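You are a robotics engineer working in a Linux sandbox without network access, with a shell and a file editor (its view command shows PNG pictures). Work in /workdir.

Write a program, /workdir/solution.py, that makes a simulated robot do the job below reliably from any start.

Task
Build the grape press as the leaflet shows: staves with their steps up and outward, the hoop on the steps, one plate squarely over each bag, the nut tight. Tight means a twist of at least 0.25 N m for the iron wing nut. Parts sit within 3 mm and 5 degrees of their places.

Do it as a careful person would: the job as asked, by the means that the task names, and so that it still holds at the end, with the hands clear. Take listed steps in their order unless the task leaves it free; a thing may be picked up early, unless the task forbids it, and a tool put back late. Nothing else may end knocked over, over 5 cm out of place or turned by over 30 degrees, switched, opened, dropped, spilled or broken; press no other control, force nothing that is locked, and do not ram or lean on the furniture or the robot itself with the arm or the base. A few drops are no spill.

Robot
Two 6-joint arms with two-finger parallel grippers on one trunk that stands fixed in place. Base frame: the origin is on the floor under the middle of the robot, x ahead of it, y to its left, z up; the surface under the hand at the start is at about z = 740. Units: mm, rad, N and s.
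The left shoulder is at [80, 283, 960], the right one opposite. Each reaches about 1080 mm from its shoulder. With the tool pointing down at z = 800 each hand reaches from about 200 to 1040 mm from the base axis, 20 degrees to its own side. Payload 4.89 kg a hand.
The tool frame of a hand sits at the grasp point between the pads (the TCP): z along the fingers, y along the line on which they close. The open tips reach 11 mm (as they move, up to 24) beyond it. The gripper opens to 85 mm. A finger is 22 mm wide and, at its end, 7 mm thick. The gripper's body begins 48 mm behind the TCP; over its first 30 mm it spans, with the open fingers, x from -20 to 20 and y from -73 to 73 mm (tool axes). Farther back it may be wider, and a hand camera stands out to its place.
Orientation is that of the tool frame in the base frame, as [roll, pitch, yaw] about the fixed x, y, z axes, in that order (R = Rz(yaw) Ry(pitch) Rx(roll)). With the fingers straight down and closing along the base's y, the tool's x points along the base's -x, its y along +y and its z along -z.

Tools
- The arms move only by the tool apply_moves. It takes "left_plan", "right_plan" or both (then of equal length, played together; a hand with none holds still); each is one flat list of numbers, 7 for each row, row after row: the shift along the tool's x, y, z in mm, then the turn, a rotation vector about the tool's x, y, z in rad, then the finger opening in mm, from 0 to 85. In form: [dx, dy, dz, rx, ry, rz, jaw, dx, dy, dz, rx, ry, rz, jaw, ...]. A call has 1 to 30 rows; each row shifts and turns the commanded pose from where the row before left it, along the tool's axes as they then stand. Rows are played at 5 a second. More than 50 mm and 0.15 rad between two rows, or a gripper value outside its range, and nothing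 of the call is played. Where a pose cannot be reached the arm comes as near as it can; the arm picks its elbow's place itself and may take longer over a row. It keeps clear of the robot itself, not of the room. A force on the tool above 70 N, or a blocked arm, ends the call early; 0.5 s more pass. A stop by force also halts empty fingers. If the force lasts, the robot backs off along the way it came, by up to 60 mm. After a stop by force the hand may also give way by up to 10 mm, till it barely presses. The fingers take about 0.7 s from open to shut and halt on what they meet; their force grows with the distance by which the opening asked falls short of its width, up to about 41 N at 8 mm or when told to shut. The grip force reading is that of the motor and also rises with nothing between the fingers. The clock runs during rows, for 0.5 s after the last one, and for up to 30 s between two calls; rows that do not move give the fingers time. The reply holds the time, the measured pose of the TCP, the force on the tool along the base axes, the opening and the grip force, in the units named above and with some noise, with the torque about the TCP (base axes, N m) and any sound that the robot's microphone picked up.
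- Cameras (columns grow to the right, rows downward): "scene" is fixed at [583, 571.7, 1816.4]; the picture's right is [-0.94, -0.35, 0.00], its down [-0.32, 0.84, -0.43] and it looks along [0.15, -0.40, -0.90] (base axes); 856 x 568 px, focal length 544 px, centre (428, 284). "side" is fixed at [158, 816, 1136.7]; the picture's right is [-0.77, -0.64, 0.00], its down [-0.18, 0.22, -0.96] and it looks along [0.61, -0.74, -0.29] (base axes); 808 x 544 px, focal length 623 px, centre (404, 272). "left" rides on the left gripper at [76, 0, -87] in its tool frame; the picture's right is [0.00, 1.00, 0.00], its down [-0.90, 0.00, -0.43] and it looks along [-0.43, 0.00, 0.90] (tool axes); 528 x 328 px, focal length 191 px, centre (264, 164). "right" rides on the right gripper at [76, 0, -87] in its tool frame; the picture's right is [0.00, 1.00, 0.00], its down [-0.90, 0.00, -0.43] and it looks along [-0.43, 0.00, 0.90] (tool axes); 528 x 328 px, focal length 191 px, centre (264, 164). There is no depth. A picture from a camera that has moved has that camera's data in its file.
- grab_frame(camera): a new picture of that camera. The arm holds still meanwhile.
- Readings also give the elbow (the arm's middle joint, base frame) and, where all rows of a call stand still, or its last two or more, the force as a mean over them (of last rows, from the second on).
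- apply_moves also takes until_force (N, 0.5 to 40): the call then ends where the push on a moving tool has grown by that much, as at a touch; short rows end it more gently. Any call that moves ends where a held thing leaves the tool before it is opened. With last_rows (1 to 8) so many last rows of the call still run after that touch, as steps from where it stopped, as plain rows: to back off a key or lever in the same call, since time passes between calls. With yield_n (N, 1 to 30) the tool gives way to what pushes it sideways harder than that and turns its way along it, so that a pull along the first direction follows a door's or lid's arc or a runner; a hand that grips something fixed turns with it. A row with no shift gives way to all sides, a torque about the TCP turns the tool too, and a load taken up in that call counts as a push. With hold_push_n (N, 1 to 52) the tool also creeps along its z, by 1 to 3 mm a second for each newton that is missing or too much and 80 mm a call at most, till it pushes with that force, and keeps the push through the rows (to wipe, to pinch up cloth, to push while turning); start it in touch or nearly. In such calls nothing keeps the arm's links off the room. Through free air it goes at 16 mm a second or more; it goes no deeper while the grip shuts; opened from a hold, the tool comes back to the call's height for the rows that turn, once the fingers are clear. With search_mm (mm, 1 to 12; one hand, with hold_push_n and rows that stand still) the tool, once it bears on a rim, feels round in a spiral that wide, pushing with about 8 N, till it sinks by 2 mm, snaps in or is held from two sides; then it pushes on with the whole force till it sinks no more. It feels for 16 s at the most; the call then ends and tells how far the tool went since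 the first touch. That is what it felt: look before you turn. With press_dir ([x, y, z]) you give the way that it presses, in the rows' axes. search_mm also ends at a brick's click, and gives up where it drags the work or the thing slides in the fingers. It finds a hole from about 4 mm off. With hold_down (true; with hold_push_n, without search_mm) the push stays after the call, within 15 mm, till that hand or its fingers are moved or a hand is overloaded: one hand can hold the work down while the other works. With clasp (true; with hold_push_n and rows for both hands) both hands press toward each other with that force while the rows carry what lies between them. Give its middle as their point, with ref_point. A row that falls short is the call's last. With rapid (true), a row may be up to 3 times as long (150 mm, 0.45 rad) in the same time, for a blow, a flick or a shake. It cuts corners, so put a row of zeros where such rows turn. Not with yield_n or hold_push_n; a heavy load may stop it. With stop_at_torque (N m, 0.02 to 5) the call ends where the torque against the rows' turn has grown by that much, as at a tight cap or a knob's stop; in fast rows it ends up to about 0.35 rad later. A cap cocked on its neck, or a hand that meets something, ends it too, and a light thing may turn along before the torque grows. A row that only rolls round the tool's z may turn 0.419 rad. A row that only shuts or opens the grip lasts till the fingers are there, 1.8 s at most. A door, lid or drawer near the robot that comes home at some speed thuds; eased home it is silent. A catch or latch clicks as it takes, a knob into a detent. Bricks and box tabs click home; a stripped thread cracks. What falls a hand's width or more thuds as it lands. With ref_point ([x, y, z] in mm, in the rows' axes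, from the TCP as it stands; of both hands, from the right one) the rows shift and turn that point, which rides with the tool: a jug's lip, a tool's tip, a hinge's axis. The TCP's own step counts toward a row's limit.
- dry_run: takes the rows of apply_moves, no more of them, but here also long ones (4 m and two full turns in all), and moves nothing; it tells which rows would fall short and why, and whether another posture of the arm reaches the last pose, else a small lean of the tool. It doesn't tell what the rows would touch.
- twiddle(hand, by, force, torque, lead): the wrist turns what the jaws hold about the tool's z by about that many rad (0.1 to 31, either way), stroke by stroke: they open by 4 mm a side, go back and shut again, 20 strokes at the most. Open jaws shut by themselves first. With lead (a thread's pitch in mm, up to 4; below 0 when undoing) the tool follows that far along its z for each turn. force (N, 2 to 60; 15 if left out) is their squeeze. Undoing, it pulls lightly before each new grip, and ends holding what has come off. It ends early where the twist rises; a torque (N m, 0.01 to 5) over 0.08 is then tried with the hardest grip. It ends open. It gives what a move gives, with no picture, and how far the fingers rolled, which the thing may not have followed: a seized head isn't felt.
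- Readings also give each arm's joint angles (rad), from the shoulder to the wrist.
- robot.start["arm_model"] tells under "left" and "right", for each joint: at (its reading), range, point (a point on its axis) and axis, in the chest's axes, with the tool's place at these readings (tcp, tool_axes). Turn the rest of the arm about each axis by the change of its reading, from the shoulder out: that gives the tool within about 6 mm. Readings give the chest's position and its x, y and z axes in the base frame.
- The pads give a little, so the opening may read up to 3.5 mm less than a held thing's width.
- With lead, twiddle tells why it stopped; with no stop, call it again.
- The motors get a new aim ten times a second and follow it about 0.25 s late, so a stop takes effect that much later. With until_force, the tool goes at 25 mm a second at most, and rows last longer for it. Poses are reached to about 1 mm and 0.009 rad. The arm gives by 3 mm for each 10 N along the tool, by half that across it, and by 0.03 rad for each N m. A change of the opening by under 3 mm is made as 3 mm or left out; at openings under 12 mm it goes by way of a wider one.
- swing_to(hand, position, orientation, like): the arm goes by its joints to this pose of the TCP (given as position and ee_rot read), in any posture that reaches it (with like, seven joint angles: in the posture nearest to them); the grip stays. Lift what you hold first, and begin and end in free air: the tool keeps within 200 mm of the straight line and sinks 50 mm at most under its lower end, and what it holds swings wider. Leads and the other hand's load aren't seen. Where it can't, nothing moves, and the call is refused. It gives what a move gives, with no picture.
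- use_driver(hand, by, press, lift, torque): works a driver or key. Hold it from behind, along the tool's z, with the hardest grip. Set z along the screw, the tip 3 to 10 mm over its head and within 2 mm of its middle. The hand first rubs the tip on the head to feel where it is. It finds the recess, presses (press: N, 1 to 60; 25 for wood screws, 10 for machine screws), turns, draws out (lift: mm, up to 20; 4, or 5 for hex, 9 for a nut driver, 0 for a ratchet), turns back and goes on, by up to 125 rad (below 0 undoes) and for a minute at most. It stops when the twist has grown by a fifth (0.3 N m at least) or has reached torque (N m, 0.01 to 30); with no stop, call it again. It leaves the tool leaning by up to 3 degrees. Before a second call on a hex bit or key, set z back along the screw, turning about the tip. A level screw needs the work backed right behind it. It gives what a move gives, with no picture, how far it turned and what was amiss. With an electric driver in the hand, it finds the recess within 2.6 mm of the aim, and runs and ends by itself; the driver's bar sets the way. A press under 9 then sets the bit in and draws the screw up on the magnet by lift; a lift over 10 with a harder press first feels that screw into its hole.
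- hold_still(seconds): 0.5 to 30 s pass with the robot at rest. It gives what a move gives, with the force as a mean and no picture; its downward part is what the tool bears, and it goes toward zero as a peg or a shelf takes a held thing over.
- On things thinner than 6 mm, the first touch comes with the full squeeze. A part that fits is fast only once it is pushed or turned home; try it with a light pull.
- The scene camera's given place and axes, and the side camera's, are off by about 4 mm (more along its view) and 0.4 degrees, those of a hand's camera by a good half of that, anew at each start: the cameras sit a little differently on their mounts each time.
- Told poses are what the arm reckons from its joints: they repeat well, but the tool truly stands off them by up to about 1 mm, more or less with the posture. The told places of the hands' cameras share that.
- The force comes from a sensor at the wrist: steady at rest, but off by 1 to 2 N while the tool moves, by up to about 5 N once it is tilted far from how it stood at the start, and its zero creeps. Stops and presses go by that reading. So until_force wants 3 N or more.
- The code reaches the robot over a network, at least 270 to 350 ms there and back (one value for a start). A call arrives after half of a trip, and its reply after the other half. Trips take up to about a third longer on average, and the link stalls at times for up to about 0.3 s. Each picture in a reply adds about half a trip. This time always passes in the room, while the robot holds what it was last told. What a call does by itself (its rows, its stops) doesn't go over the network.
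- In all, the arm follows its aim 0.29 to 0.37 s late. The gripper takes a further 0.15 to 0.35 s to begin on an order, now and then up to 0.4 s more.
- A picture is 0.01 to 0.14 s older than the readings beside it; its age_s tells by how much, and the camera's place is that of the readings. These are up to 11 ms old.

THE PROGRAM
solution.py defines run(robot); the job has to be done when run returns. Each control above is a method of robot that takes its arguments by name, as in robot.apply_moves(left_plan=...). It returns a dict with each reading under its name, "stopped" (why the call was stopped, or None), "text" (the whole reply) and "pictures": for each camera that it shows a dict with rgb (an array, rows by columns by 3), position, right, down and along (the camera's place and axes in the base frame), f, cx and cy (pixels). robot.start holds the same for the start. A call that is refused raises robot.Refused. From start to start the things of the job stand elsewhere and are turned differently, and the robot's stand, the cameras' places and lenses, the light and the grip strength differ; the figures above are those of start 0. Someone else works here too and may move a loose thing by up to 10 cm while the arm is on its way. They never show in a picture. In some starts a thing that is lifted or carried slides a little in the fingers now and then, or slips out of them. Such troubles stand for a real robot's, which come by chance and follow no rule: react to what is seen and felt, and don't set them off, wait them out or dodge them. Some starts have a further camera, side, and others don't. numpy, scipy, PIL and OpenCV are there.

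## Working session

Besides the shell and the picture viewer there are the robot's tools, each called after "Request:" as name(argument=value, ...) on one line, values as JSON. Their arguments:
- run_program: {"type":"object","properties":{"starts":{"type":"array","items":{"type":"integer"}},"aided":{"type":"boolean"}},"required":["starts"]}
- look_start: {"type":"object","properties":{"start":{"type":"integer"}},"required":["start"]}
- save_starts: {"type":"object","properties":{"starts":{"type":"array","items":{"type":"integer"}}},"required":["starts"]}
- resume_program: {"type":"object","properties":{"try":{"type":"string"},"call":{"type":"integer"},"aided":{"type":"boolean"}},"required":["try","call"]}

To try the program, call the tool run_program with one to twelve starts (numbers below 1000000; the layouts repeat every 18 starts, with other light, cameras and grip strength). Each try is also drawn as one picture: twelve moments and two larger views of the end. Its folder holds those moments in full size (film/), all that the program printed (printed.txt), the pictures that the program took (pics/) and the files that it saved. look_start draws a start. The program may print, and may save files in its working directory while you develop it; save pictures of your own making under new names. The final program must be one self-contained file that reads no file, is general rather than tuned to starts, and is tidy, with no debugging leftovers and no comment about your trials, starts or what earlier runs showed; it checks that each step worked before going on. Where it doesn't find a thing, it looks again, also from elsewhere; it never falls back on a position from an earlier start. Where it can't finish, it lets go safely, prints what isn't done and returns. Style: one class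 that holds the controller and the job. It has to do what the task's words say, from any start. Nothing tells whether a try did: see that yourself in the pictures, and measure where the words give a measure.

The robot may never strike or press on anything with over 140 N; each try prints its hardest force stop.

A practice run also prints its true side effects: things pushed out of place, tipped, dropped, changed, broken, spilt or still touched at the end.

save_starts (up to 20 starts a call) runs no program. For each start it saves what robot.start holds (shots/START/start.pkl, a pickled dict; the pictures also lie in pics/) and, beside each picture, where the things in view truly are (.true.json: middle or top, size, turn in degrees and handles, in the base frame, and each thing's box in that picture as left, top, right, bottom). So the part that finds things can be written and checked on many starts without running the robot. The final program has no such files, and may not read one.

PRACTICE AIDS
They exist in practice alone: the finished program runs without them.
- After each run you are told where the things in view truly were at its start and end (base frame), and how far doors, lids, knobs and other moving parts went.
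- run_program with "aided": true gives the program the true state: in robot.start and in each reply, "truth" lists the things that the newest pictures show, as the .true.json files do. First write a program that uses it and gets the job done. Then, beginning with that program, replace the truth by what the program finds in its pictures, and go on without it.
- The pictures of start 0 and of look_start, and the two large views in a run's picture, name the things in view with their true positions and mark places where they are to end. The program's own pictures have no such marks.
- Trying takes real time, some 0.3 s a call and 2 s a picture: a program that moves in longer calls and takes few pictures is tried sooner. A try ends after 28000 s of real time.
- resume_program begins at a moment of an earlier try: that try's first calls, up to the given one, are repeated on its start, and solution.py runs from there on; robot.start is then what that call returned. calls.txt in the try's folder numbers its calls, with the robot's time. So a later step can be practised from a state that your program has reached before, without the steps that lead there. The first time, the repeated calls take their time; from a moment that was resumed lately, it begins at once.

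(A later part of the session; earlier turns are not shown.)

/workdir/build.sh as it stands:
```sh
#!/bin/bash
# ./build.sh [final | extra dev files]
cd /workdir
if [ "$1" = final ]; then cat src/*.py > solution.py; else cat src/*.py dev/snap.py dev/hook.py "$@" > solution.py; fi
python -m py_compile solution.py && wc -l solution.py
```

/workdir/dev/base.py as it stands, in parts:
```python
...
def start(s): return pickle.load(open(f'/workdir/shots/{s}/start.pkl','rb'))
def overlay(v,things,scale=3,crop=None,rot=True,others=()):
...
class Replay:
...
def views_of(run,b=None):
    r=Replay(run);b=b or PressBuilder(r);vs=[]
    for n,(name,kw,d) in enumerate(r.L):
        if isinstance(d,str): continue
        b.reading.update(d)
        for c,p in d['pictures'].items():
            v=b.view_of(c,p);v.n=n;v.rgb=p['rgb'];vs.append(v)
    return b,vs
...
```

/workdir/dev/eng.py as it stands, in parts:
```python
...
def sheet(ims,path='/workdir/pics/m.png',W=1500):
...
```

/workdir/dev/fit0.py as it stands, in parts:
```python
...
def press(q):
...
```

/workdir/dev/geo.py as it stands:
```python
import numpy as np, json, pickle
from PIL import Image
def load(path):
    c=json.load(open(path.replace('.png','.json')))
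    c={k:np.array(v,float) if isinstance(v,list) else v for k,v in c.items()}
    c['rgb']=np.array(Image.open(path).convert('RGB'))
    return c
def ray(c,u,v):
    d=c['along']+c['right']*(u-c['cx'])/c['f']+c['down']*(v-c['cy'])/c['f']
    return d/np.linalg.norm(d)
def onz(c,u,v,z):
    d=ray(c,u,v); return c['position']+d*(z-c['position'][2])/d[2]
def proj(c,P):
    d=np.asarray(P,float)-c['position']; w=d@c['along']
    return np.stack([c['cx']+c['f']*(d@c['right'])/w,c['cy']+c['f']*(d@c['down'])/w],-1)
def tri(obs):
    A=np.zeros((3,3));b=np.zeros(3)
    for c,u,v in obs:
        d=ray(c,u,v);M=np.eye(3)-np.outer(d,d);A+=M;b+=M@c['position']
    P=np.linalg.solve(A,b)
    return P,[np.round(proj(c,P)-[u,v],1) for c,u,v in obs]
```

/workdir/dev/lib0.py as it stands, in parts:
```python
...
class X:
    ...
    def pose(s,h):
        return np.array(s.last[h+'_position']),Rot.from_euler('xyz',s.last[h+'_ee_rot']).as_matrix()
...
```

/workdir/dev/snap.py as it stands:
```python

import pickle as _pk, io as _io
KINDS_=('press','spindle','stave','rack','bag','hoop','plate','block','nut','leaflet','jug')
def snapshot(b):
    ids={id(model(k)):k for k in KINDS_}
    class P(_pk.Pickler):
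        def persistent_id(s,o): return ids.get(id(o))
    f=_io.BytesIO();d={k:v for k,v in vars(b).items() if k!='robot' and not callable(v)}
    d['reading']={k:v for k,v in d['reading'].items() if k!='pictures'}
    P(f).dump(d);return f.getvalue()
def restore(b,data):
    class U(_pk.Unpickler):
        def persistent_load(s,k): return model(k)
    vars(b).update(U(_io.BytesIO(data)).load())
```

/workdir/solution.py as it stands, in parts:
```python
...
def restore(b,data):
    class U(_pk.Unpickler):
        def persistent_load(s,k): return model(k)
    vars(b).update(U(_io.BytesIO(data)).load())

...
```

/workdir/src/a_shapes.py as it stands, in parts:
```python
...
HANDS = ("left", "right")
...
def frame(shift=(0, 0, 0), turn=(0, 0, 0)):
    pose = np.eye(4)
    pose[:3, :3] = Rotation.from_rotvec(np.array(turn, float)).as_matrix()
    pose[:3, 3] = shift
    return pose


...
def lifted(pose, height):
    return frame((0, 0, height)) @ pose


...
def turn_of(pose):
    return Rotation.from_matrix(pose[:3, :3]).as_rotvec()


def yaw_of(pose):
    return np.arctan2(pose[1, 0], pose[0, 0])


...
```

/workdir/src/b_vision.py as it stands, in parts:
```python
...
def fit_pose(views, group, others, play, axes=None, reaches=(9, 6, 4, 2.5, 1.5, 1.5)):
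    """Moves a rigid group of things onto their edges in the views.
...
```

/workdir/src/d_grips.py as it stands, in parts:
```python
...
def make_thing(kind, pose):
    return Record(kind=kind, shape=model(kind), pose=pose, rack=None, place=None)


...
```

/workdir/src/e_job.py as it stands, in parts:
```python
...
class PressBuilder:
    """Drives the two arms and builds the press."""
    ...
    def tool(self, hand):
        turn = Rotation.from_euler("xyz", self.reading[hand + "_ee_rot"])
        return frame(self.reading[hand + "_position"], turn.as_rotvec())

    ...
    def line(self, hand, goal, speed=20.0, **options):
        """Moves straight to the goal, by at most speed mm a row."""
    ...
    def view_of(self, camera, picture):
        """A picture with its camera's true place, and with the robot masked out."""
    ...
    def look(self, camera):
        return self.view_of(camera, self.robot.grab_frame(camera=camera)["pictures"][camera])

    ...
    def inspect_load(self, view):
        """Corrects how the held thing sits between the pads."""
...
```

```bash
cd /workdir; cut -c1-260 runs/009_start0/printed.txt | grep -v '^ *$' | tail -95; echo; cut -c1-260 runs/009_start2/printed.txt | grep -v '^ *$' | tail -32
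```

```text
#48 t131 l n2 [579.6 259.6 821.4] F [-0.9, -1.2, -0.4] w 58.4 0.0   
#49 t134 l n4 [581.5 276.4 782.9] F [-0.4, -0.4, 0.6] w 58.4 0.0 {'until_force': 8}  
#50 t136 l n1 [581.5 276.4 783.1] F [-0.2, -0.6, 0.4] w 42.4 40.7   left_mean force: [-0.29, -0.59, 0.46] | right_mean force: [1.26, 0.42, -0.22]
#51 t138 l n5 [582.1 276.3 807.7] F [-1.0, -0.6, -2.5] w 42.4 40.7   
#52 t140 l n4 [582.6 231.4 822.8] F [0.1, -0.7, -1.8] w 42.4 39.9   
#53 t143 l n11 [638.1  20.8 894.5] F [0.0, -0.1, -1.9] w 42.4 40.7   
#54 t145 l n6 [680.1 -62.4 868.8] F [-0.1, -0.2, -2.1] w 42.0 38.2   
#55 t147 l n5 [712.4 -30.  853.9] F [-0.5, -0.4, -1.2] w 42.0 38.4   
#56 grab_frame left
inspect bag 0.66 72 [ 2.1  -2.06  0.37] [-0.   -0.16  3.59]
press 0.49 229 [-0.59 -0.16]
#57 t149 l n2 [713.4 -33.  851.7] F [-0.2, 0.2, -1.1] w 42.0 38.5   
#58 t152 l n3 [713.3 -32.7 828.6] F [0.2, -0.6, 1.1] w 42.0 38.0 {'until_force': 6} stopped in row 3 (left hand): the force on the tool changed by as much as was asked; the commanded pose now lies on the row's line, as far along as the tool got stopped in row 
seat height 0.96
#59 t153 l n1 [713.3 -32.7 828.6] F [-0.1, -0.4, 0.7] w 52.0 0.0   left_mean force: [0.01, -0.48, 0.67] | right_mean force: [1.47, 0.47, -0.16]
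#60 t155 l n5 [713.6 -52.4 874.5] F [-0.1, -0.3, 0.1] w 52.0 0.1   
#61 grab_frame left
confirm bag 0.76 93 [2.63 0.01]
==== STEP stave after call 61
MOVE stave right [ 774.02 -129.47  746.  ] [824.6  -20.14 785.  ] w 8 grip [ -3.    -0.   103.75] [ 0.  0. -1.] cam [-0. -1. -0.] cost 0.57 True
#62 t158 l n7 [681.6 -28.8 974.4] F [-0.6, -0.8, -0.3] w 52.0 0.0   
#63 t164 l n21 [ 428.9  479.7 1109.6] F [0.2, -0.9, -0.3] w 52.0 0.0   
#64 t169 r n19 [ 777.3 -128.5  898.6] F [0.4, 0.5, 0.4] w 23.2 0.1   
#65 grab_frame right
confirm stave 0.78 77 [0.27 0.  ]
#66 t171 r n2 [ 777.4 -128.6  889.9] F [0.4, 1.0, 0.3] w 23.2 0.1   
#67 t174 r n4 [ 777.4 -128.5  848.1] F [-0.5, 0.1, 0.2] w 23.2 0.0 {'until_force': 8}  
#68 t175 r n1 [ 777.4 -128.5  848.1] F [-0.5, 0.2, 0.4] w 8.0 40.6   left_mean force: [0.08, -0.36, 0.18] | right_mean force: [-0.26, 0.08, 0.26]
#69 t177 r n5 [ 777.1 -128.8  873. ] F [0.1, 0.6, -0.6] w 8.0 40.3   
#70 t180 r n8 [ 777.3 -128.6  973.4] F [0.7, 1.6, -0.9] w 8.0 41.3   
#71 t186 r n25 [ 786.7  -37.2 1008.5] F [0.4, 0.1, -1.0] w 8.0 40.8   
#72 t189 r n10 [821.7 -19.  908.3] F [1.0, 0.3, -0.1] w 8.0 40.3   
#73 grab_frame right
inspect stave 0.83 75 [ 0.6   0.84 -1.26] [ 0.38 -0.02  0.06]
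press 0.69 253 [0.15 0.38]
#74 t191 r n2 [822.7 -18.5 905.9] F [0.7, 1.0, -0.2] w 8.0 40.6   
#75 t193 r n3 [822.7 -18.4 887.4] F [-0.4, 0.9, 1.0] w 8.0 41.5 {'until_force': 6} stopped in row 3 (right hand): the force on the tool changed by as much as was asked; the commanded pose now lies on the row's line, as far along as the tool got stopped in row 
seat height 1.56
#76 t194 r n1 [822.7 -18.4 887.3] F [0.5, 1.1, 0.2] w 16.8 0.1   left_mean force: [-0.16, -0.78, -0.33] | right_mean force: [0.25, 0.94, 0.46]
#77 t196 r n5 [822.8 -18.2 936.9] F [-0.1, 0.9, -0.5] w 16.8 0.1   
#78 grab_frame right
confirm stave 0.82 91 [0.33 0.  ]
==== STEP stave after call 78
MOVE stave right [ 815.2  -108.74  746.  ] [824.6   19.46 785.  ] w 8 grip [ -3.    -0.   103.75] [ 0.  0. -1.] cam [-0. -1. -0.] cost 0.63 True
#79 t203 r n23 [ 818.1 -107.5  929.3] F [0.6, 1.1, 0.1] w 22.8 0.1   
#80 t204 r n4 [ 817.7 -107.4  899.7] F [0.6, 0.5, 0.3] w 22.8 0.1   
#81 grab_frame right
confirm stave 0.79 68 [0.14 0.  ]
#82 t206 r n2 [ 817.9 -107.5  891.4] F [0.0, 0.7, 0.5] w 22.8 0.1   
#83 t209 r n4 [ 818.2 -107.2  849.5] F [0.6, 1.6, 0.7] w 22.8 0.2 {'until_force': 8}  
#84 t211 r n1 [ 817.3 -107.6  849.4] F [-0.2, 0.1, 0.9] w 8.0 41.0   left_mean force: [-0.22, -0.78, -0.39] | right_mean force: [-0.17, 0.38, 0.91]
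#85 t213 r n5 [ 817.8 -107.5  874.1] F [0.8, 1.2, -0.6] w 8.0 40.7   
#86 t216 r n9 [ 817.6 -107.2 1013.7] F [-0.1, 1.0, 0.5] w 8.0 40.7   
#87 t223 r n30 [ 787.1   -1.2 1011.8] F [0.1, 0.1, 0.2] w 8.0 40.1   
#88 t226 r n11 [821.9  18.4 911.4] F [0.3, 0.6, -0.1] w 8.0 41.1   
#89 grab_frame right
inspect stave 0.66 48 [-0.86 -0.04  0.47] [-0.84 -0.46 -0.04]
press 0.63 249 [-0.06  0.27]
#90 t228 r n2 [821.7  18.4 910. ] F [0.3, 0.2, 0.6] w 8.0 40.9   
#91 t230 r n3 [821.6  18.7 900.4] F [-1.2, 0.6, 0.4] w 8.0 41.0 {'until_force': 6} stopped in row 2 (right hand): the force on the tool changed by as much as was asked; the commanded pose now lies on the row's line, as far along as the tool got stopped in row 
seat height 11.53
#92 t232 r n2 [821.7  17.7 912.4] F [1.1, 0.9, -0.9] w 8.0 40.4   
#93 grab_frame right
inspect stave 0.68 48 [-0.26 -0.14  0.58] [ 0.02  1.1  -0.07]
press 0.64 248 [0.07 0.23]
#94 t233 r n2 [821.5  17.4 911.4] F [0.9, 0.4, -0.4] w 8.0 40.5   
#95 t235 r n3 [821.1  17.4 900.4] F [0.7, 0.7, 0.0] w 8.0 40.8 {'until_force': 6} stopped in row 2 (right hand): the force on the tool changed by as much as was asked; the commanded pose now lies on the row's line, as far along as the tool got stopped in row 2
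seat height 10.95
#96 t236 r n2 [822.2  16.9 912.6] F [-0.3, 0.7, -0.1] w 8.0 40.7   
#97 grab_frame right
inspect stave 0.67 48 [-0.11 -0.02  0.18] [-0.   -0.18 -0.03]
press 0.62 249 [0.1  0.22]
#98 t238 r n2 [822.1  17.  911.3] F [-0.3, 0.6, 0.2] w 8.0 40.9   
#99 t240 r n3 [822.2  16.9 901.1] F [-0.4, 0.0, 1.1] w 8.0 41.3 {'until_force': 6} stopped in row 2 (right hand): the force on the tool changed by as much as was asked; the commanded pose now lies on the row's line, as far along as the tool got stopped in row 
seat height 11.46
#100 t242 r n2 [821.5  18.1 913.2] F [0.4, 0.4, -0.2] w 8.0 40.9   
Traceback (most recent call last):
  File "solution.py", line 1153, in run
    try: (globals().get('dev_run') or _run)(spy)
         ~~~~~~~~~~~~~~~~~~~~~~~~~~~~~~~~~~^^^^^
  File "solution.py", line 1097, in run
    PressBuilder(robot).build()
    ~~~~~~~~~~~~~~~~~~~~~~~~~^^
  File "solution.py", line 1093, in build
    self.install(kind, goals)
    ~~~~~~~~~~~~^^^^^^^^^^^^^
  File "solution.py", line 1143, in _snap_install
    return _install(self,kind,goals)
  File "solution.py", line 1082, in install
    self.seat()
    ~~~~~~~~~^^
  File "solution.py", line 1048, in seat
    raise Trouble(f"the {load.thing.kind} does not go into its place")
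<run_path>.Trouble: the stave does not go into its place
real time 301 cpu 18

inspect stave 0.8 80 [-0.01  0.02  0.06] [-0.33 -0.01  0.03]
press 0.64 260 [0.18 0.36]
#80 t203 r n2 [721.4  85.4 906.4] F [-0.4, 0.9, 0.4] w 8.0 41.1   
#81 t205 r n3 [721.2  84.6 889. ] F [-0.1, -1.4, 2.0] w 8.0 40.5 {'until_force': 6} stopped in row 3 (right hand): the force on the tool changed by as much as was asked; the commanded pose now lies on the row's line, as far along as the tool got stopped in row
seat height 4.41
#82 t207 r n3 [721.4  85.3 908.8] F [0.1, -0.4, -0.5] w 8.0 41.0   
#83 grab_frame right
inspect stave 0.79 80 [ 0.01  0.01 -0.26] [0.01 0.06 0.01]
press 0.65 260 [0.03 0.11]
#84 t209 r n2 [721.2  85.2 906.8] F [0.1, -0.2, -0.3] w 8.0 40.8   
#85 t211 r n3 [721.2  84.5 889.3] F [-0.7, -0.5, 2.8] w 8.0 40.7 {'until_force': 6} stopped in row 3 (right hand): the force on the tool changed by as much as was asked; the commanded pose now lies on the row's line, as far along as the tool got stopped in row
seat height 4.97
#86 t212 r n3 [721.2  85.4 908.5] F [-0.3, 0.1, -0.7] w 8.0 40.4   
Traceback (most recent call last):
  File "solution.py", line 1153, in run
    try: (globals().get('dev_run') or _run)(spy)
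         ~~~~~~~~~~~~~~~~~~~~~~~~~~~~~~~~~~^^^^^
  File "solution.py", line 1097, in run
    PressBuilder(robot).build()
    ~~~~~~~~~~~~~~~~~~~~~~~~~^^
  File "solution.py", line 1093, in build
    self.install(kind, goals)
    ~~~~~~~~~~~~^^^^^^^^^^^^^
  File "solution.py", line 1143, in _snap_install
    return _install(self,kind,goals)
  File "solution.py", line 1082, in install
    self.seat()
    ~~~~~~~~~^^
  File "solution.py", line 1048, in seat
    raise Trouble(f"the {load.thing.kind} does not go into its place")
<run_path>.Trouble: the stave does not go into its place
real time 257 cpu 17
```

View /workdir/runs/009_start0/film.png

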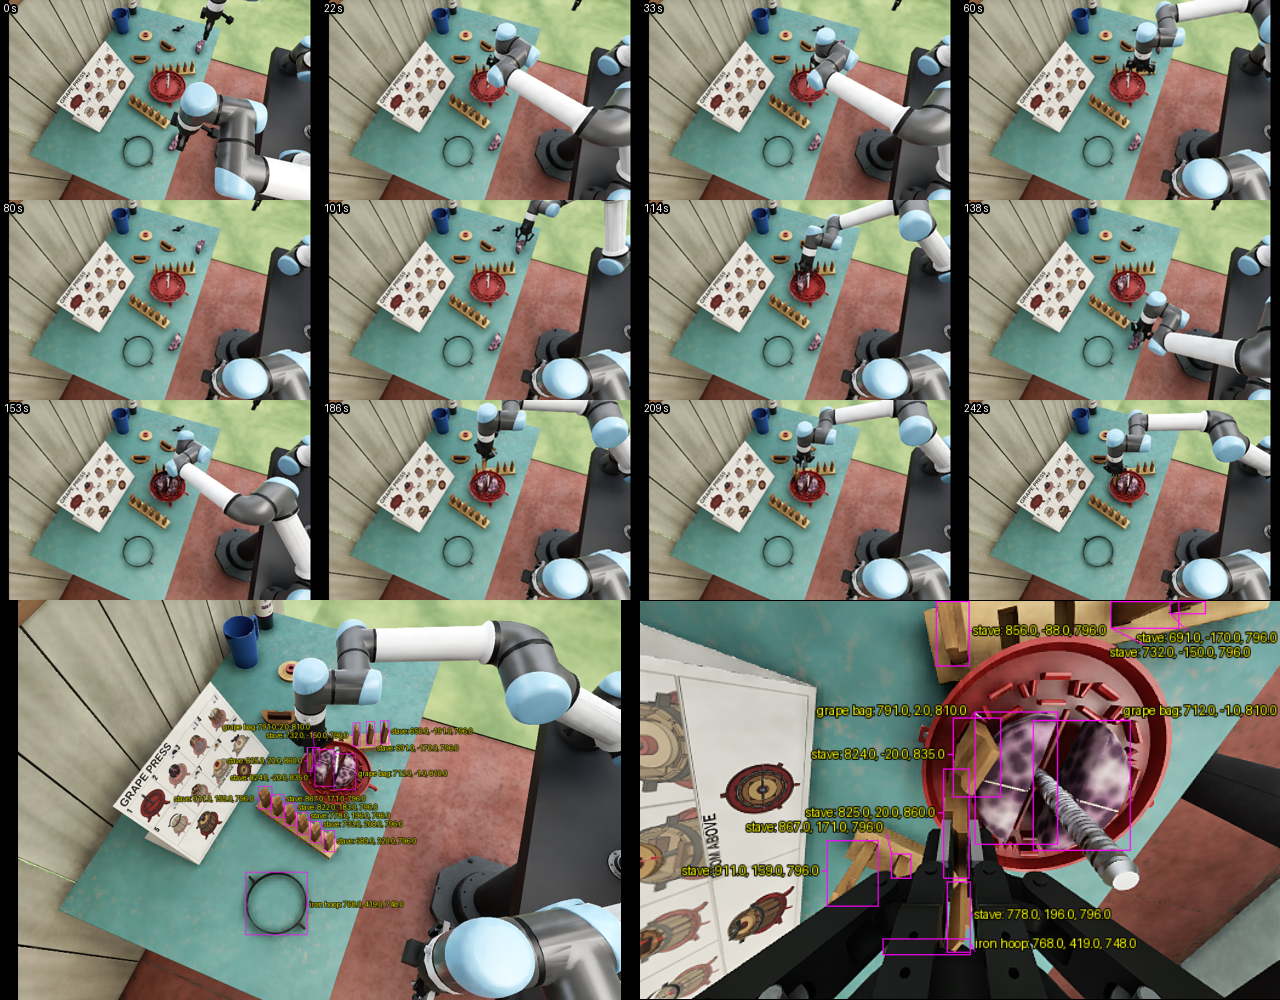

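```bash
cd /workdir && cut -c1-200 runs/009_start0/printed.txt | grep -v '^ *$' | sed -n 28,56p; cut -c1-200 runs/009_start2/printed.txt | grep -v '^#' | grep -v '^ *$' | head -30; ls runs/009_start0 runs/009_start0/pics
cat >> dev/base.py <<'EOF'
_L={}
def at_look(run,n):
    "controller state just before look call n, and that view"
    if run not in _L: _L.clear();_L[run]=Replay(run)
    r=_L[run];b=PressBuilder.__new__(PressBuilder);restore(b,open(f'/workdir/runs/{run}/look_{n:04d}.pkl','rb').read())
    name,kw,d=r.L[n];assert name=='grab_frame';c=kw['camera'];v=b.view_of(c,d['pictures'][c]);v.rgb=d['pictures'][c]['rgb'];return b,v
EOF
cat > dev/t_look.py <<'EOF'
exec(open('/workdir/dev/base.py').read())
run=sys.argv[1];ims=[]
for n in map(int,sys.argv[2:]):
    b,v=at_look(run,n)
    if b.load: b.inspect_load(v)
    ims.append(overlay(v,[t for t in b.things if t.kind not in('leaflet','jug')],3,(130,40,400,328),rot=False))
sheet(ims,W=1640)
EOF
cd dev && python t_look.py 009_start0 56 61 89 93
```

```text
#28 grab_frame right
#29 t80 r n20 [ 430.2 -479.8 1109.9] F [0.8, 1.1, 0.5] w 85.2 0.1   
#30 grab_frame scene
==== STEP bag after call 30
MOVE bag right [ 616.41 -397.28  740.  ] [750.71  -0.34 785.  ] w 43 grip [ 39.7  -28.62  40.83] [-0.    0.59 -0.81] cam [-0.    0.81  0.59] cost 3.63 True
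#31 t94 r n19 [ 650.2 -458.3  821.7] F [0.1, -1.4, 2.1] w 58.4 0.1   
#32 grab_frame right
confirm bag 0.73 99 [1.4 0. ]
#33 t96 r n2 [ 649.6 -452.   814.8] F [0.5, -1.5, 2.4] w 58.4 0.1   
#34 t98 r n4 [ 651.7 -427.7  780.9] F [0.2, -1.5, 2.1] w 58.4 0.0 {'until_force': 8}  
#35 t101 r n1 [ 651.9 -427.9  781.2] F [0.5, -1.3, 2.3] w 43.2 40.3   left_mean force: [-1.01, -0.35, -0.34] | right_mean force: [0.64, -1.32, 2.34]
#36 t103 r n5 [ 652.2 -427.9  805.8] F [0.5, -1.4, -0.7] w 43.2 40.2   
#37 t107 r n16 [ 791.1 -110.1  963.9] F [0.0, -1.5, 0.7] w 43.2 40.5   
#38 t110 r n9 [790.9 -27.7 850.2] F [0.2, -0.9, 1.0] w 43.2 40.5   
#39 grab_frame right
inspect bag 0.71 68 [-1.14  0.28 -0.23] [ 0.02  2.19 -0.06]
press 0.61 212 [-0.44  0.52]
#40 t112 r n2 [790.4 -25.6 849.6] F [0.7, -0.7, 1.5] w 43.2 40.4   
#41 t114 r n3 [790.2 -25.8 828. ] F [0.3, -1.3, 0.9] w 43.2 40.8 {'until_force': 6} stopped in row 3 (right hand): the force on the tool changed by as much as was asked; the commanded pose now lies on
seat height 1.07
#42 t116 r n1 [790.3 -25.8 827.9] F [0.5, -1.6, 2.4] w 52.4 0.1   left_mean force: [-0.89, -0.35, 0.06] | right_mean force: [0.45, -1.71, 2.27]
#43 t118 r n5 [790.9 -53.9 869.3] F [0.2, -0.4, 1.6] w 52.4 0.0   
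#44 grab_frame right
confirm bag 0.75 95 [2.14 0.02]
==== STEP bag after call 44
MOVE bag left [626.34 299.04 740.  ] [750.71  -0.34 785.  ] w 43 grip [39.7  28.73 41.09] [-0.   -0.41 -0.91] cam [-0.   -0.91  0.41] cost 4.05 True
#45 t124 r n21 [ 430.9 -480.  1110.9] F [1.1, 0.1, -0.1] w 52.4 0.1   
#46 t129 l n19 [579.7 256.2 828.6] F [0.0, -0.3, 0.1] w 58.4 0.0   
#47 grab_frame left
==== STEP bag after call 30
MOVE bag right [ 461.72 -245.47  740.  ] [649.12  98.56 785.  ] w 43 grip [ 39.7  -28.73  41.09] [-0.    0.41 -0.91] cam [-0.    0.91  0.41] cost 4.07 True
confirm bag 0.68 93 [0.07 0.  ]
inspect bag 0.7 67 [ 2.67 -0.3  -0.25] [-0.    0.32 -0.13]
press 0.43 217 [-0.1   0.35]
seat height 1.47
confirm bag 0.7 93 [2.17 0.01]
==== STEP bag after call 46
MOVE bag left [445.71 132.26 740.  ] [649.12  98.56 785.  ] w 43 grip [39.7  24.46 40.29] [-0.   -0.21 -0.98] cam [-0.   -0.98  0.21] cost 3.89 True
confirm bag 0.76 93 [0.89 0.  ]
inspect bag 0.73 70 [ 0.75 -0.16 -0.78] [-0.01 -1.81 -0.11]
press 0.52 233 [0.24 1.72]
seat height 1.44
confirm bag 0.77 93 [1.26 0.  ]
==== STEP stave after call 63
MOVE stave right [738.83 -41.82 746.  ] [723.01  78.74 785.  ] w 8 grip [ -3.    -0.   103.75] [ 0.  0. -1.] cam [-0. -1. -0.] cost 0.58 True
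confirm stave 0.85 85 [0.49 0.  ]
inspect stave 0.83 79 [ 3.51 -0.96 -4.65] [ 0.08 -0.45 -0.  ]
press 0.64 256 [0.2  0.34]
seat height 16.07
inspect stave 0.8 80 [-0.01  0.02  0.06] [-0.33 -0.01  0.03]
press 0.64 260 [0.18 0.36]
seat height 4.41
inspect stave 0.79 80 [ 0.01  0.01 -0.26] [0.01 0.06 0.01]
press 0.65 260 [0.03 0.11]
seat height 4.97
Traceback (most recent call last):
  File "solution.py", line 1153, in run
    try: (globals().get('dev_run') or _run)(spy)
         ~~~~~~~~~~~~~~~~~~~~~~~~~~~~~~~~~~^^^^^
runs/009_start0:
calls.txt
film
film.png
log.pkl
look_0032.pkl
look_0039.pkl
look_0044.pkl
look_0047.pkl
look_0056.pkl
look_0061.pkl
look_0065.pkl
look_0073.pkl
look_0078.pkl
look_0081.pkl
look_0089.pkl
look_0093.pkl
look_0097.pkl
pics
printed.txt
solution.py
state_0030.pkl
state_0044.pkl
state_0061.pkl
state_0078.pkl

runs/009_start0/pics:
000_left.json
000_left.png
000_right.json
000_right.png
000_scene.json
000_scene.png
000_side.json
000_side.png
004_left.json
004_left.png
006_left.json
006_left.png
009_left.json
009_left.png
012_left.json
012_left.png
014_left.json
014_left.png
019_left.json
019_left.png
023_right.json
023_right.png
026_right.json
026_right.png
028_right.json
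028_right.png
031_right.json
031_right.png
033_right.json
033_right.png
037_right.json
037_right.png
040_scene.json
040_scene.png
043_right.json
043_right.png
052_right.json
052_right.png
058_right.json
058_right.png
062_left.json
062_left.png
074_left.json
074_left.png
080_left.json
080_left.png
085_right.json
085_right.png
095_right.json
095_right.png
101_right.json
101_right.png
104_right.json
104_right.png
114_right.json
114_right.png
118_right.json
118_right.png
123_right.json
123_right.png
inspect bag 0.66 72 [ 2.1  -2.06  0.37] [-0.   -0.16  3.59]
inspect stave 0.66 48 [-0.86 -0.04  0.47] [-0.84 -0.46 -0.04]
inspect stave 0.68 48 [-0.26 -0.14  0.58] [ 0.02  1.1  -0.07]
```

View /workdir/pics/m.png

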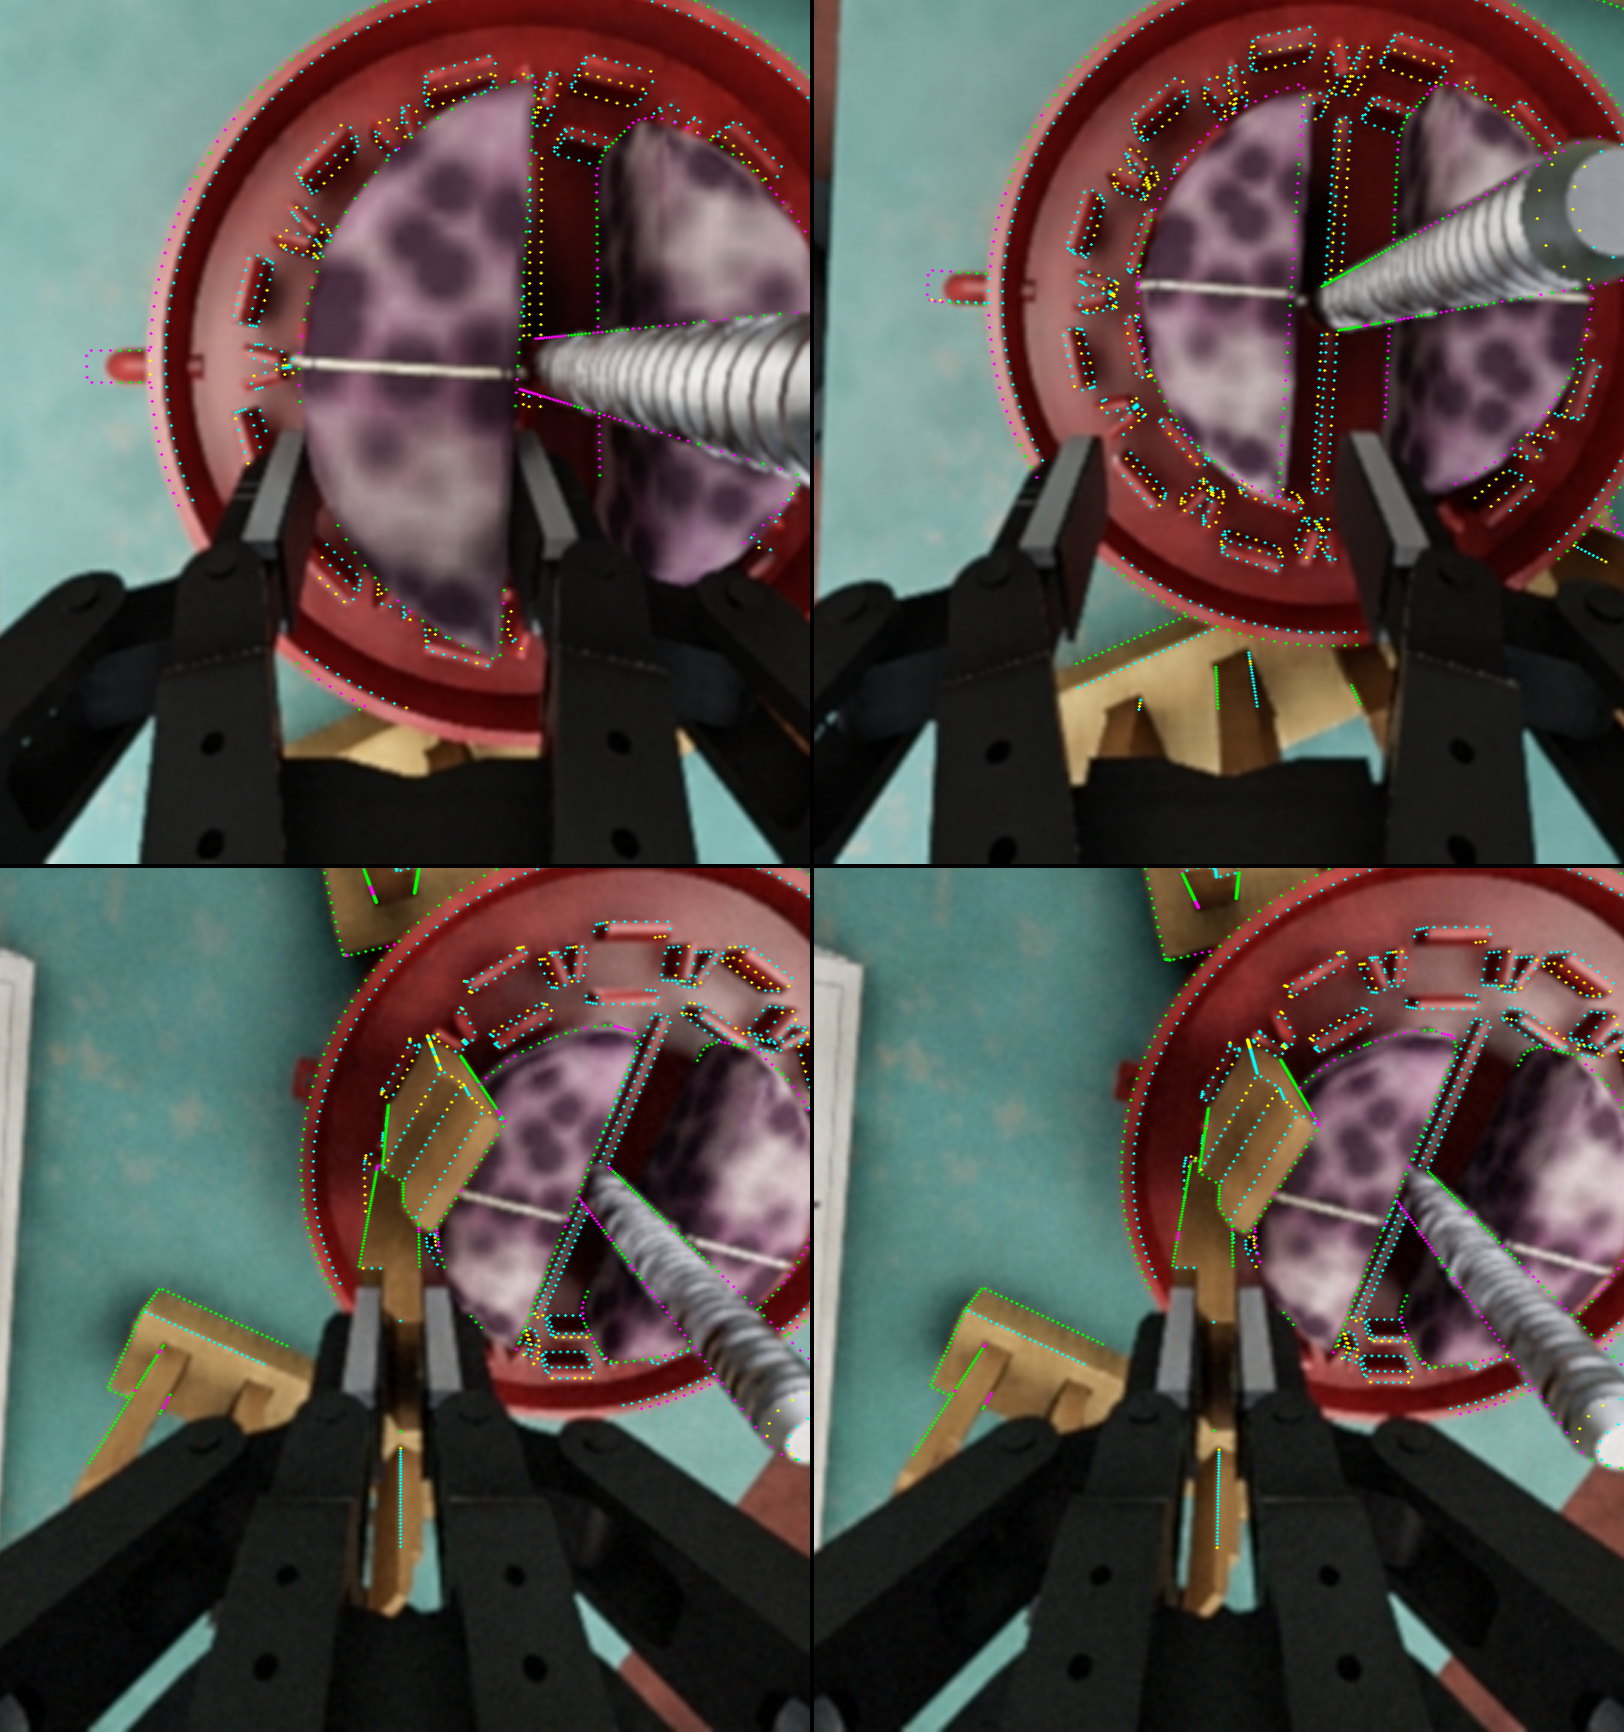

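```bash
cd /workdir/dev && cat > t_cal2.py <<'EOF'
exec(open('/workdir/dev/base.py').read())
run=sys.argv[1];b0,vs=views_of(run)
b=PressBuilder.__new__(PressBuilder);restore(b,open(sorted(glob.glob(f'/workdir/runs/{run}/state_*'))[0],'rb').read())
print(b.press.pose[:3,3],np.degrees(yaw_of(b.press.pose)))
for h in HANDS:
    e=b.camera_error[h];print(h,e[:3,3],turn_of(e)*1000,'mount',b.mount[h][:3,3])
    hv=[v for v in vs if v.camera==h]
    for v in hv[1:]:
        v.pose=v.told@e
        t2=[make_thing(t.kind,t.pose) for t in b.things[:2]]
        s0=fit_pose([v],t2,[],[0]*6,reaches=[1.5])
        s=fit_pose([v],t2,[],(3,3,3,0,0,.02),axes=b.press.pose,reaches=(6,4,2.5,1.5,1.5))
        print('  ',v.n,v.tool[:3,3].round(),np.round(s0,2),np.round(s,2),(t2[0].pose-b.press.pose)[:3,3].round(1),round(np.degrees(yaw_of(t2[0].pose)),2))
EOF
python t_cal2.py 009_start0; python t_cal2.py 009_start2
```

```text
[750.71  -0.34 740.  ] -0.00038436099849435294
left [-1.65  0.25  0.8 ] [1.18 1.07 4.29] mount [ 75.5   -0.12 -87.4 ]
   3 [ 690.  431. 1110.] [  0.54 276.33] [  0.7  274.15] [  4.9 -17.5 -14.6] -0.61
   5 [ 740.  191. 1110.] [  0.65 263.81] [  0.69 264.09] [-0.4 -0.3  0.5] 0.09
   7 [690.   0. 975.] [  0.79 268.05] [  0.84 267.8 ] [-0.3 -0.6 -0.3] 0.0
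   9 [691.   1. 975.] [  0.72 278.7 ] [  0.74 278.88] [-0.5 -0.6  0.3] -0.01
   11 [691.   0. 975.] [  0.56 186.63] [  0.5  183.99] [ 2.2 -0.3 -2.6] -0.59
   14 [690.   1. 890.] [  0.66 228.34] [  0.76 229.34] [-0.4 -0.5  0. ] -0.14
   47 [580. 256. 828.] [0. 0.] [0. 0.] [0. 0. 0.] -0.0
   56 [713. -30. 854.] [  0.48 227.48] [  0.42 228.11] [ 2.6  0.2 -3. ] 0.4
   61 [714. -52. 874.] [  0.67 253.96] [  0.67 253.67] [-0.6 -0.1  0.2] -0.0
right [-0.32  0.81 -3.17] [-1.21 -1.22  0.16] mount [ 75.5    0.62 -87.3 ]
   17 [ 690. -429. 1110.] [  0.57 275.69] [  0.59 275.66] [-0.1 -0.3  0.1] -0.07
   19 [ 741. -189. 1110.] [  0.72 262.6 ] [  0.71 262.6 ] [ 0.1 -0.2  0.3] -0.08
   21 [690.   2. 975.] [  0.73 266.06] [  0.73 266.19] [-0.   0.   0.4] 0.01
   23 [691.   2. 975.] [  0.81 280.89] [  0.81 280.87] [-0. -0. -0.] -0.01
   25 [691.   2. 976.] [  0.59 184.8 ] [  0.43 181.65] [ 0.9 -0.2 -0.2] -0.21
   28 [690.   1. 890.] [  0.74 232.19] [  0.77 232.19] [-0.1  0.1  0.1] 0.06
   32 [ 650. -457.  822.] [0. 0.] [0. 0.] [0. 0. 0.] -0.0
   39 [791. -27. 850.] [  0.54 207.02] [  0.6  207.03] [-0.5  0.6 -0.2] -0.04
   44 [790. -53. 869.] [  0.59 244.14] [  0.68 248.51] [-0.3  0.7 -0. ] -0.03
   65 [ 778. -128.  899.] [  0.65 103.05] [  0.51 110.17] [ 3.   0.1 -4.5] 0.23
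   73 [823. -18. 908.] [  0.6  252.59] [  0.65 252.78] [ 0.5  0.3 -3.9] 0.42
   78 [824. -18. 937.] [  0.61 259.23] [  0.65 258.74] [ 0.5 -0.2 -4. ] 0.3
   81 [ 818. -107.  900.] [  0.68 103.59] [  0.55 113.6 ] [ 1.8 -1.3 -5.9] -0.38
   89 [823.  19. 911.] [  0.63 250.46] [  0.58 251.56] [ 0.4  0.2 -4. ] -0.48
   93 [822.  18. 912.] [  0.6  249.12] [  0.53 249.19] [ 0.5  0.1 -3.9] -0.78
   97 [823.  18. 912.] [  0.61 248.56] [  0.59 249.57] [ 0.8  0.4 -4.3] 0.46
[649.12  98.56 740.  ] -0.013205431454058204
left [-0.21  0.42 -2.02] [-0.43 -3.19 -3.93] mount [ 75.73   0.21 -87.25]
   3 [ 596.  543. 1110.] [  0.58 266.89] [  0.69 267.77] [  5.1 -13.9 -12.4] -0.74
   5 [ 647.  303. 1110.] [  0.68 268.19] [  0.74 267.87] [0.4 1.3 0.5] 0.09
   7 [597. 113. 975.] [  0.77 271.18] [  0.88 271.34] [ 0.4  1.1 -0.2] -0.03
   9 [596. 112. 975.] [  0.66 272.26] [  0.79 273.08] [ 0.4  1.  -0.1] 0.08
   11 [596. 113. 976.] [  0.44 209.52] [  0.57 207.05] [0.6 1.2 0.2] -0.19
   14 [597. 112. 891.] [  0.46 233.54] [  0.79 233.51] [0.3 1.1 0.1] -0.08
   49 [486. 165. 830.] [  0.27 103.97] [  0.72 103.95] [0.4 1.2 0. ] -0.09
   58 [609.  75. 852.] [  0.22 228.84] [  0.48 244.01] [ 3.2  0.4 -2.9] -0.8
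   63 [609.  63. 875.] [  0.31 254.63] [  0.62 256.41] [ 0.2  1.5 -0.1] -0.04
right [ 0.83 -0.6  -3.2 ] [0.69 2.28 5.32] mount [ 76.1   -1.08 -87.1 ]
   17 [ 597. -318. 1110.] [  0.67 282.12] [  0.66 282.13] [-0.  -0.2  0.2] -0.08
   19 [ 647.  -78. 1110.] [  0.62 258.76] [  0.62 259.05] [-0.2 -0.5  0.9] 0.04
   21 [597. 111. 975.] [  0.73 272.9 ] [  0.71 272.9 ] [0.  0.  0.1] 0.0
   23 [595. 111. 975.] [  0.72 275.43] [  0.73 275.37] [ 0.1  0.  -0.1] 0.05
   25 [595. 110. 975.] [  0.6  192.66] [  0.6  190.01] [ 1.6 -0.3 -1.8] -0.07
   28 [596. 112. 891.] [  0.78 237.24] [  0.76 237.24] [-0.1 -0.   0.1] -0.07
   32 [ 511. -287.  827.] [0. 0.] [0. 0.] [0. 0. 0.] -0.01
   41 [689.  67. 851.] [  0.43 213.64] [  0.45 212.85] [-0.1  0.   1. ] 11.63
   46 [690.  46. 872.] [  0.59 255.58] [  0.55 256.2 ] [0.3 0.1 0.6] 0.03
   67 [745. -44. 900.] [ 0.49 78.  ] [ 0.47 78.  ] [ 0.4  0.2 -3.7] -0.17
   75 [722.  80. 914.] [  0.59 256.09] [  0.66 257.27] [ 0.4  0.  -3.5] -0.03
   79 [720.  85. 909.] [  0.6  259.05] [  0.65 258.21] [ 0.4 -0.1 -3.3] -0.71
   83 [720.  85. 909.] [  0.64 258.1 ] [  0.66 258.2 ] [ 0.3 -0.3 -3.6] -0.55
```

```bash
cd /workdir && sed -n 86,92p runs/009_start0/calls.txt | cut -c1-150; cat > dev/mkres.py <<'EOF'
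# mkres.py statefile  -> dev/res.py with the state embedded
import sys,base64,zlib
d=base64.b64encode(zlib.compress(open(sys.argv[1],'rb').read())).decode()
open('/workdir/dev/res.py','w').write(f'''
def resumed(robot):
    import base64,zlib
    b=PressBuilder.__new__(PressBuilder);restore(b,zlib.decompress(base64.b64decode("{d}")));b.robot=robot
    b.reading.update({{k:v for k,v in robot.start.items() if k!='pictures'}});return b
''')
print(len(d))
EOF
python dev/mkres.py runs/009_start0/look_0089.pkl
cat > dev/x_ins.py <<'EOF'
def dev_run(robot):
    b=resumed(robot);h='right';L=b.load
    def foot():
        p=inv(L.goal)@b.tool(h)@L.offset
        return f'foot {p[:3,3]} rot {np.degrees(turn_of(p))} F {np.array(b.reading[h+"_force"])@L.goal[:3,:3]} T {np.array(b.reading[h+"_wrist_torque"])@L.goal[:3,:3]}'
    for mode,opt in (('plain',dict(until_force=15)),('yield',dict(until_force=12,yield_n=2))):
        for dx,dy in ((0,0),(1,0),(-1,0),(2,0),(-2,0),(3,0),(-3,0),(0,1),(0,-1),(0,2),(0,-2),(0,3),(0,-3)):
            tool=L.goal@frame((dx,dy,0))@inv(L.offset)
            b.line(h,lifted(tool,18));a=foot()
            b.line(h,lifted(tool,-3),**opt)
            print('RES',mode,dx,dy,'|',a.split('F')[0],'|',foot())
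            b.line(h,lifted(b.aim[h],18+(tool-b.aim[h])[2,3]))
    b.look(h)
EOF
./build.sh dev/res.py dev/x_ins.py
```

```text
86 216.1 s apply_moves
87 223.1 s apply_moves
88 226.2 s apply_moves
89 226.5 s grab_frame
90 228.2 s apply_moves
91 230.1 s apply_moves
92 231.5 s apply_moves
6656
1176 solution.py
```

Request:
resume_program(try="009_start0", call=88)

```text
start 0: the program ran to its end; ended at 352 s after 79 calls; force stops 0; side effects: press stave10 is still touched; picture: runs/010_start0/film.png
truly, at the start (base frame, mm): stave middle [689.0, 220.0, 796.0], turned 165.0 degrees; stave middle [733.0, 208.0, 796.0], turned 165.0 degrees; stave middle [778.0, 196.0, 796.0], turned 165.0 degrees; stave middle [822.0, 183.0, 796.0], turned 165.0 degrees; stave middle [867.0, 171.0, 796.0], turned 165.0 degrees; stave middle [911.0, 159.0, 796.0], turned 165.0 degrees; stave middle [650.0, -191.0, 796.0], turned -154.0 degrees; stave middle [691.0, -170.0, 796.0], turned -154.0 degrees; stave middle [732.0, -150.0, 796.0], turned -154.0 degrees; stave middle [774.0, -129.0, 796.0], turned -154.0 degrees; stave middle [815.0, -109.0, 796.0], turned -154.0 degrees; stave middle [856.0, -88.0, 796.0], turned -154.0 degrees; iron hoop middle [768.0, 419.0, 748.0], turned -21.0 degrees; grape bag middle [587.0, 307.0, 765.0], turned 79.0 degrees; half plate middle [878.0, -325.0, 759.0], turned -21.0 degrees; grape bag middle [656.0, -400.0, 765.0], turned -96.0 degrees
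truly, at the end (base frame, mm): stave middle [689.0, 220.0, 796.0], turned 165.0 degrees; stave middle [733.0, 208.0, 796.0], turned 165.0 degrees; stave middle [778.0, 196.0, 796.0], turned 165.0 degrees; stave middle [822.0, 183.0, 796.0], turned 165.0 degrees; stave middle [867.0, 171.0, 796.0], turned 165.0 degrees; stave middle [911.0, 159.0, 796.0], turned 165.0 degrees; stave middle [650.0, -191.0, 796.0], turned -154.0 degrees; stave middle [691.0, -170.0, 796.0], turned -154.0 degrees; stave middle [732.0, -150.0, 796.0], turned -154.0 degrees; stave middle [824.0, -20.0, 835.0], turned -15.0 degrees; stave middle [824.0, 19.0, 853.0], turned 15.0 degrees; stave middle [856.0, -88.0, 796.0], turned -154.0 degrees; iron hoop middle [768.0, 419.0, 748.0], turned -21.0 degrees; grape bag middle [712.0, -1.0, 810.0], turned 89.0 degrees; half plate middle [878.0, -325.0, 759.0], turned -21.0 degrees; grape bag middle [791.0, 2.0, 810.0], turned -90.0 degrees
```

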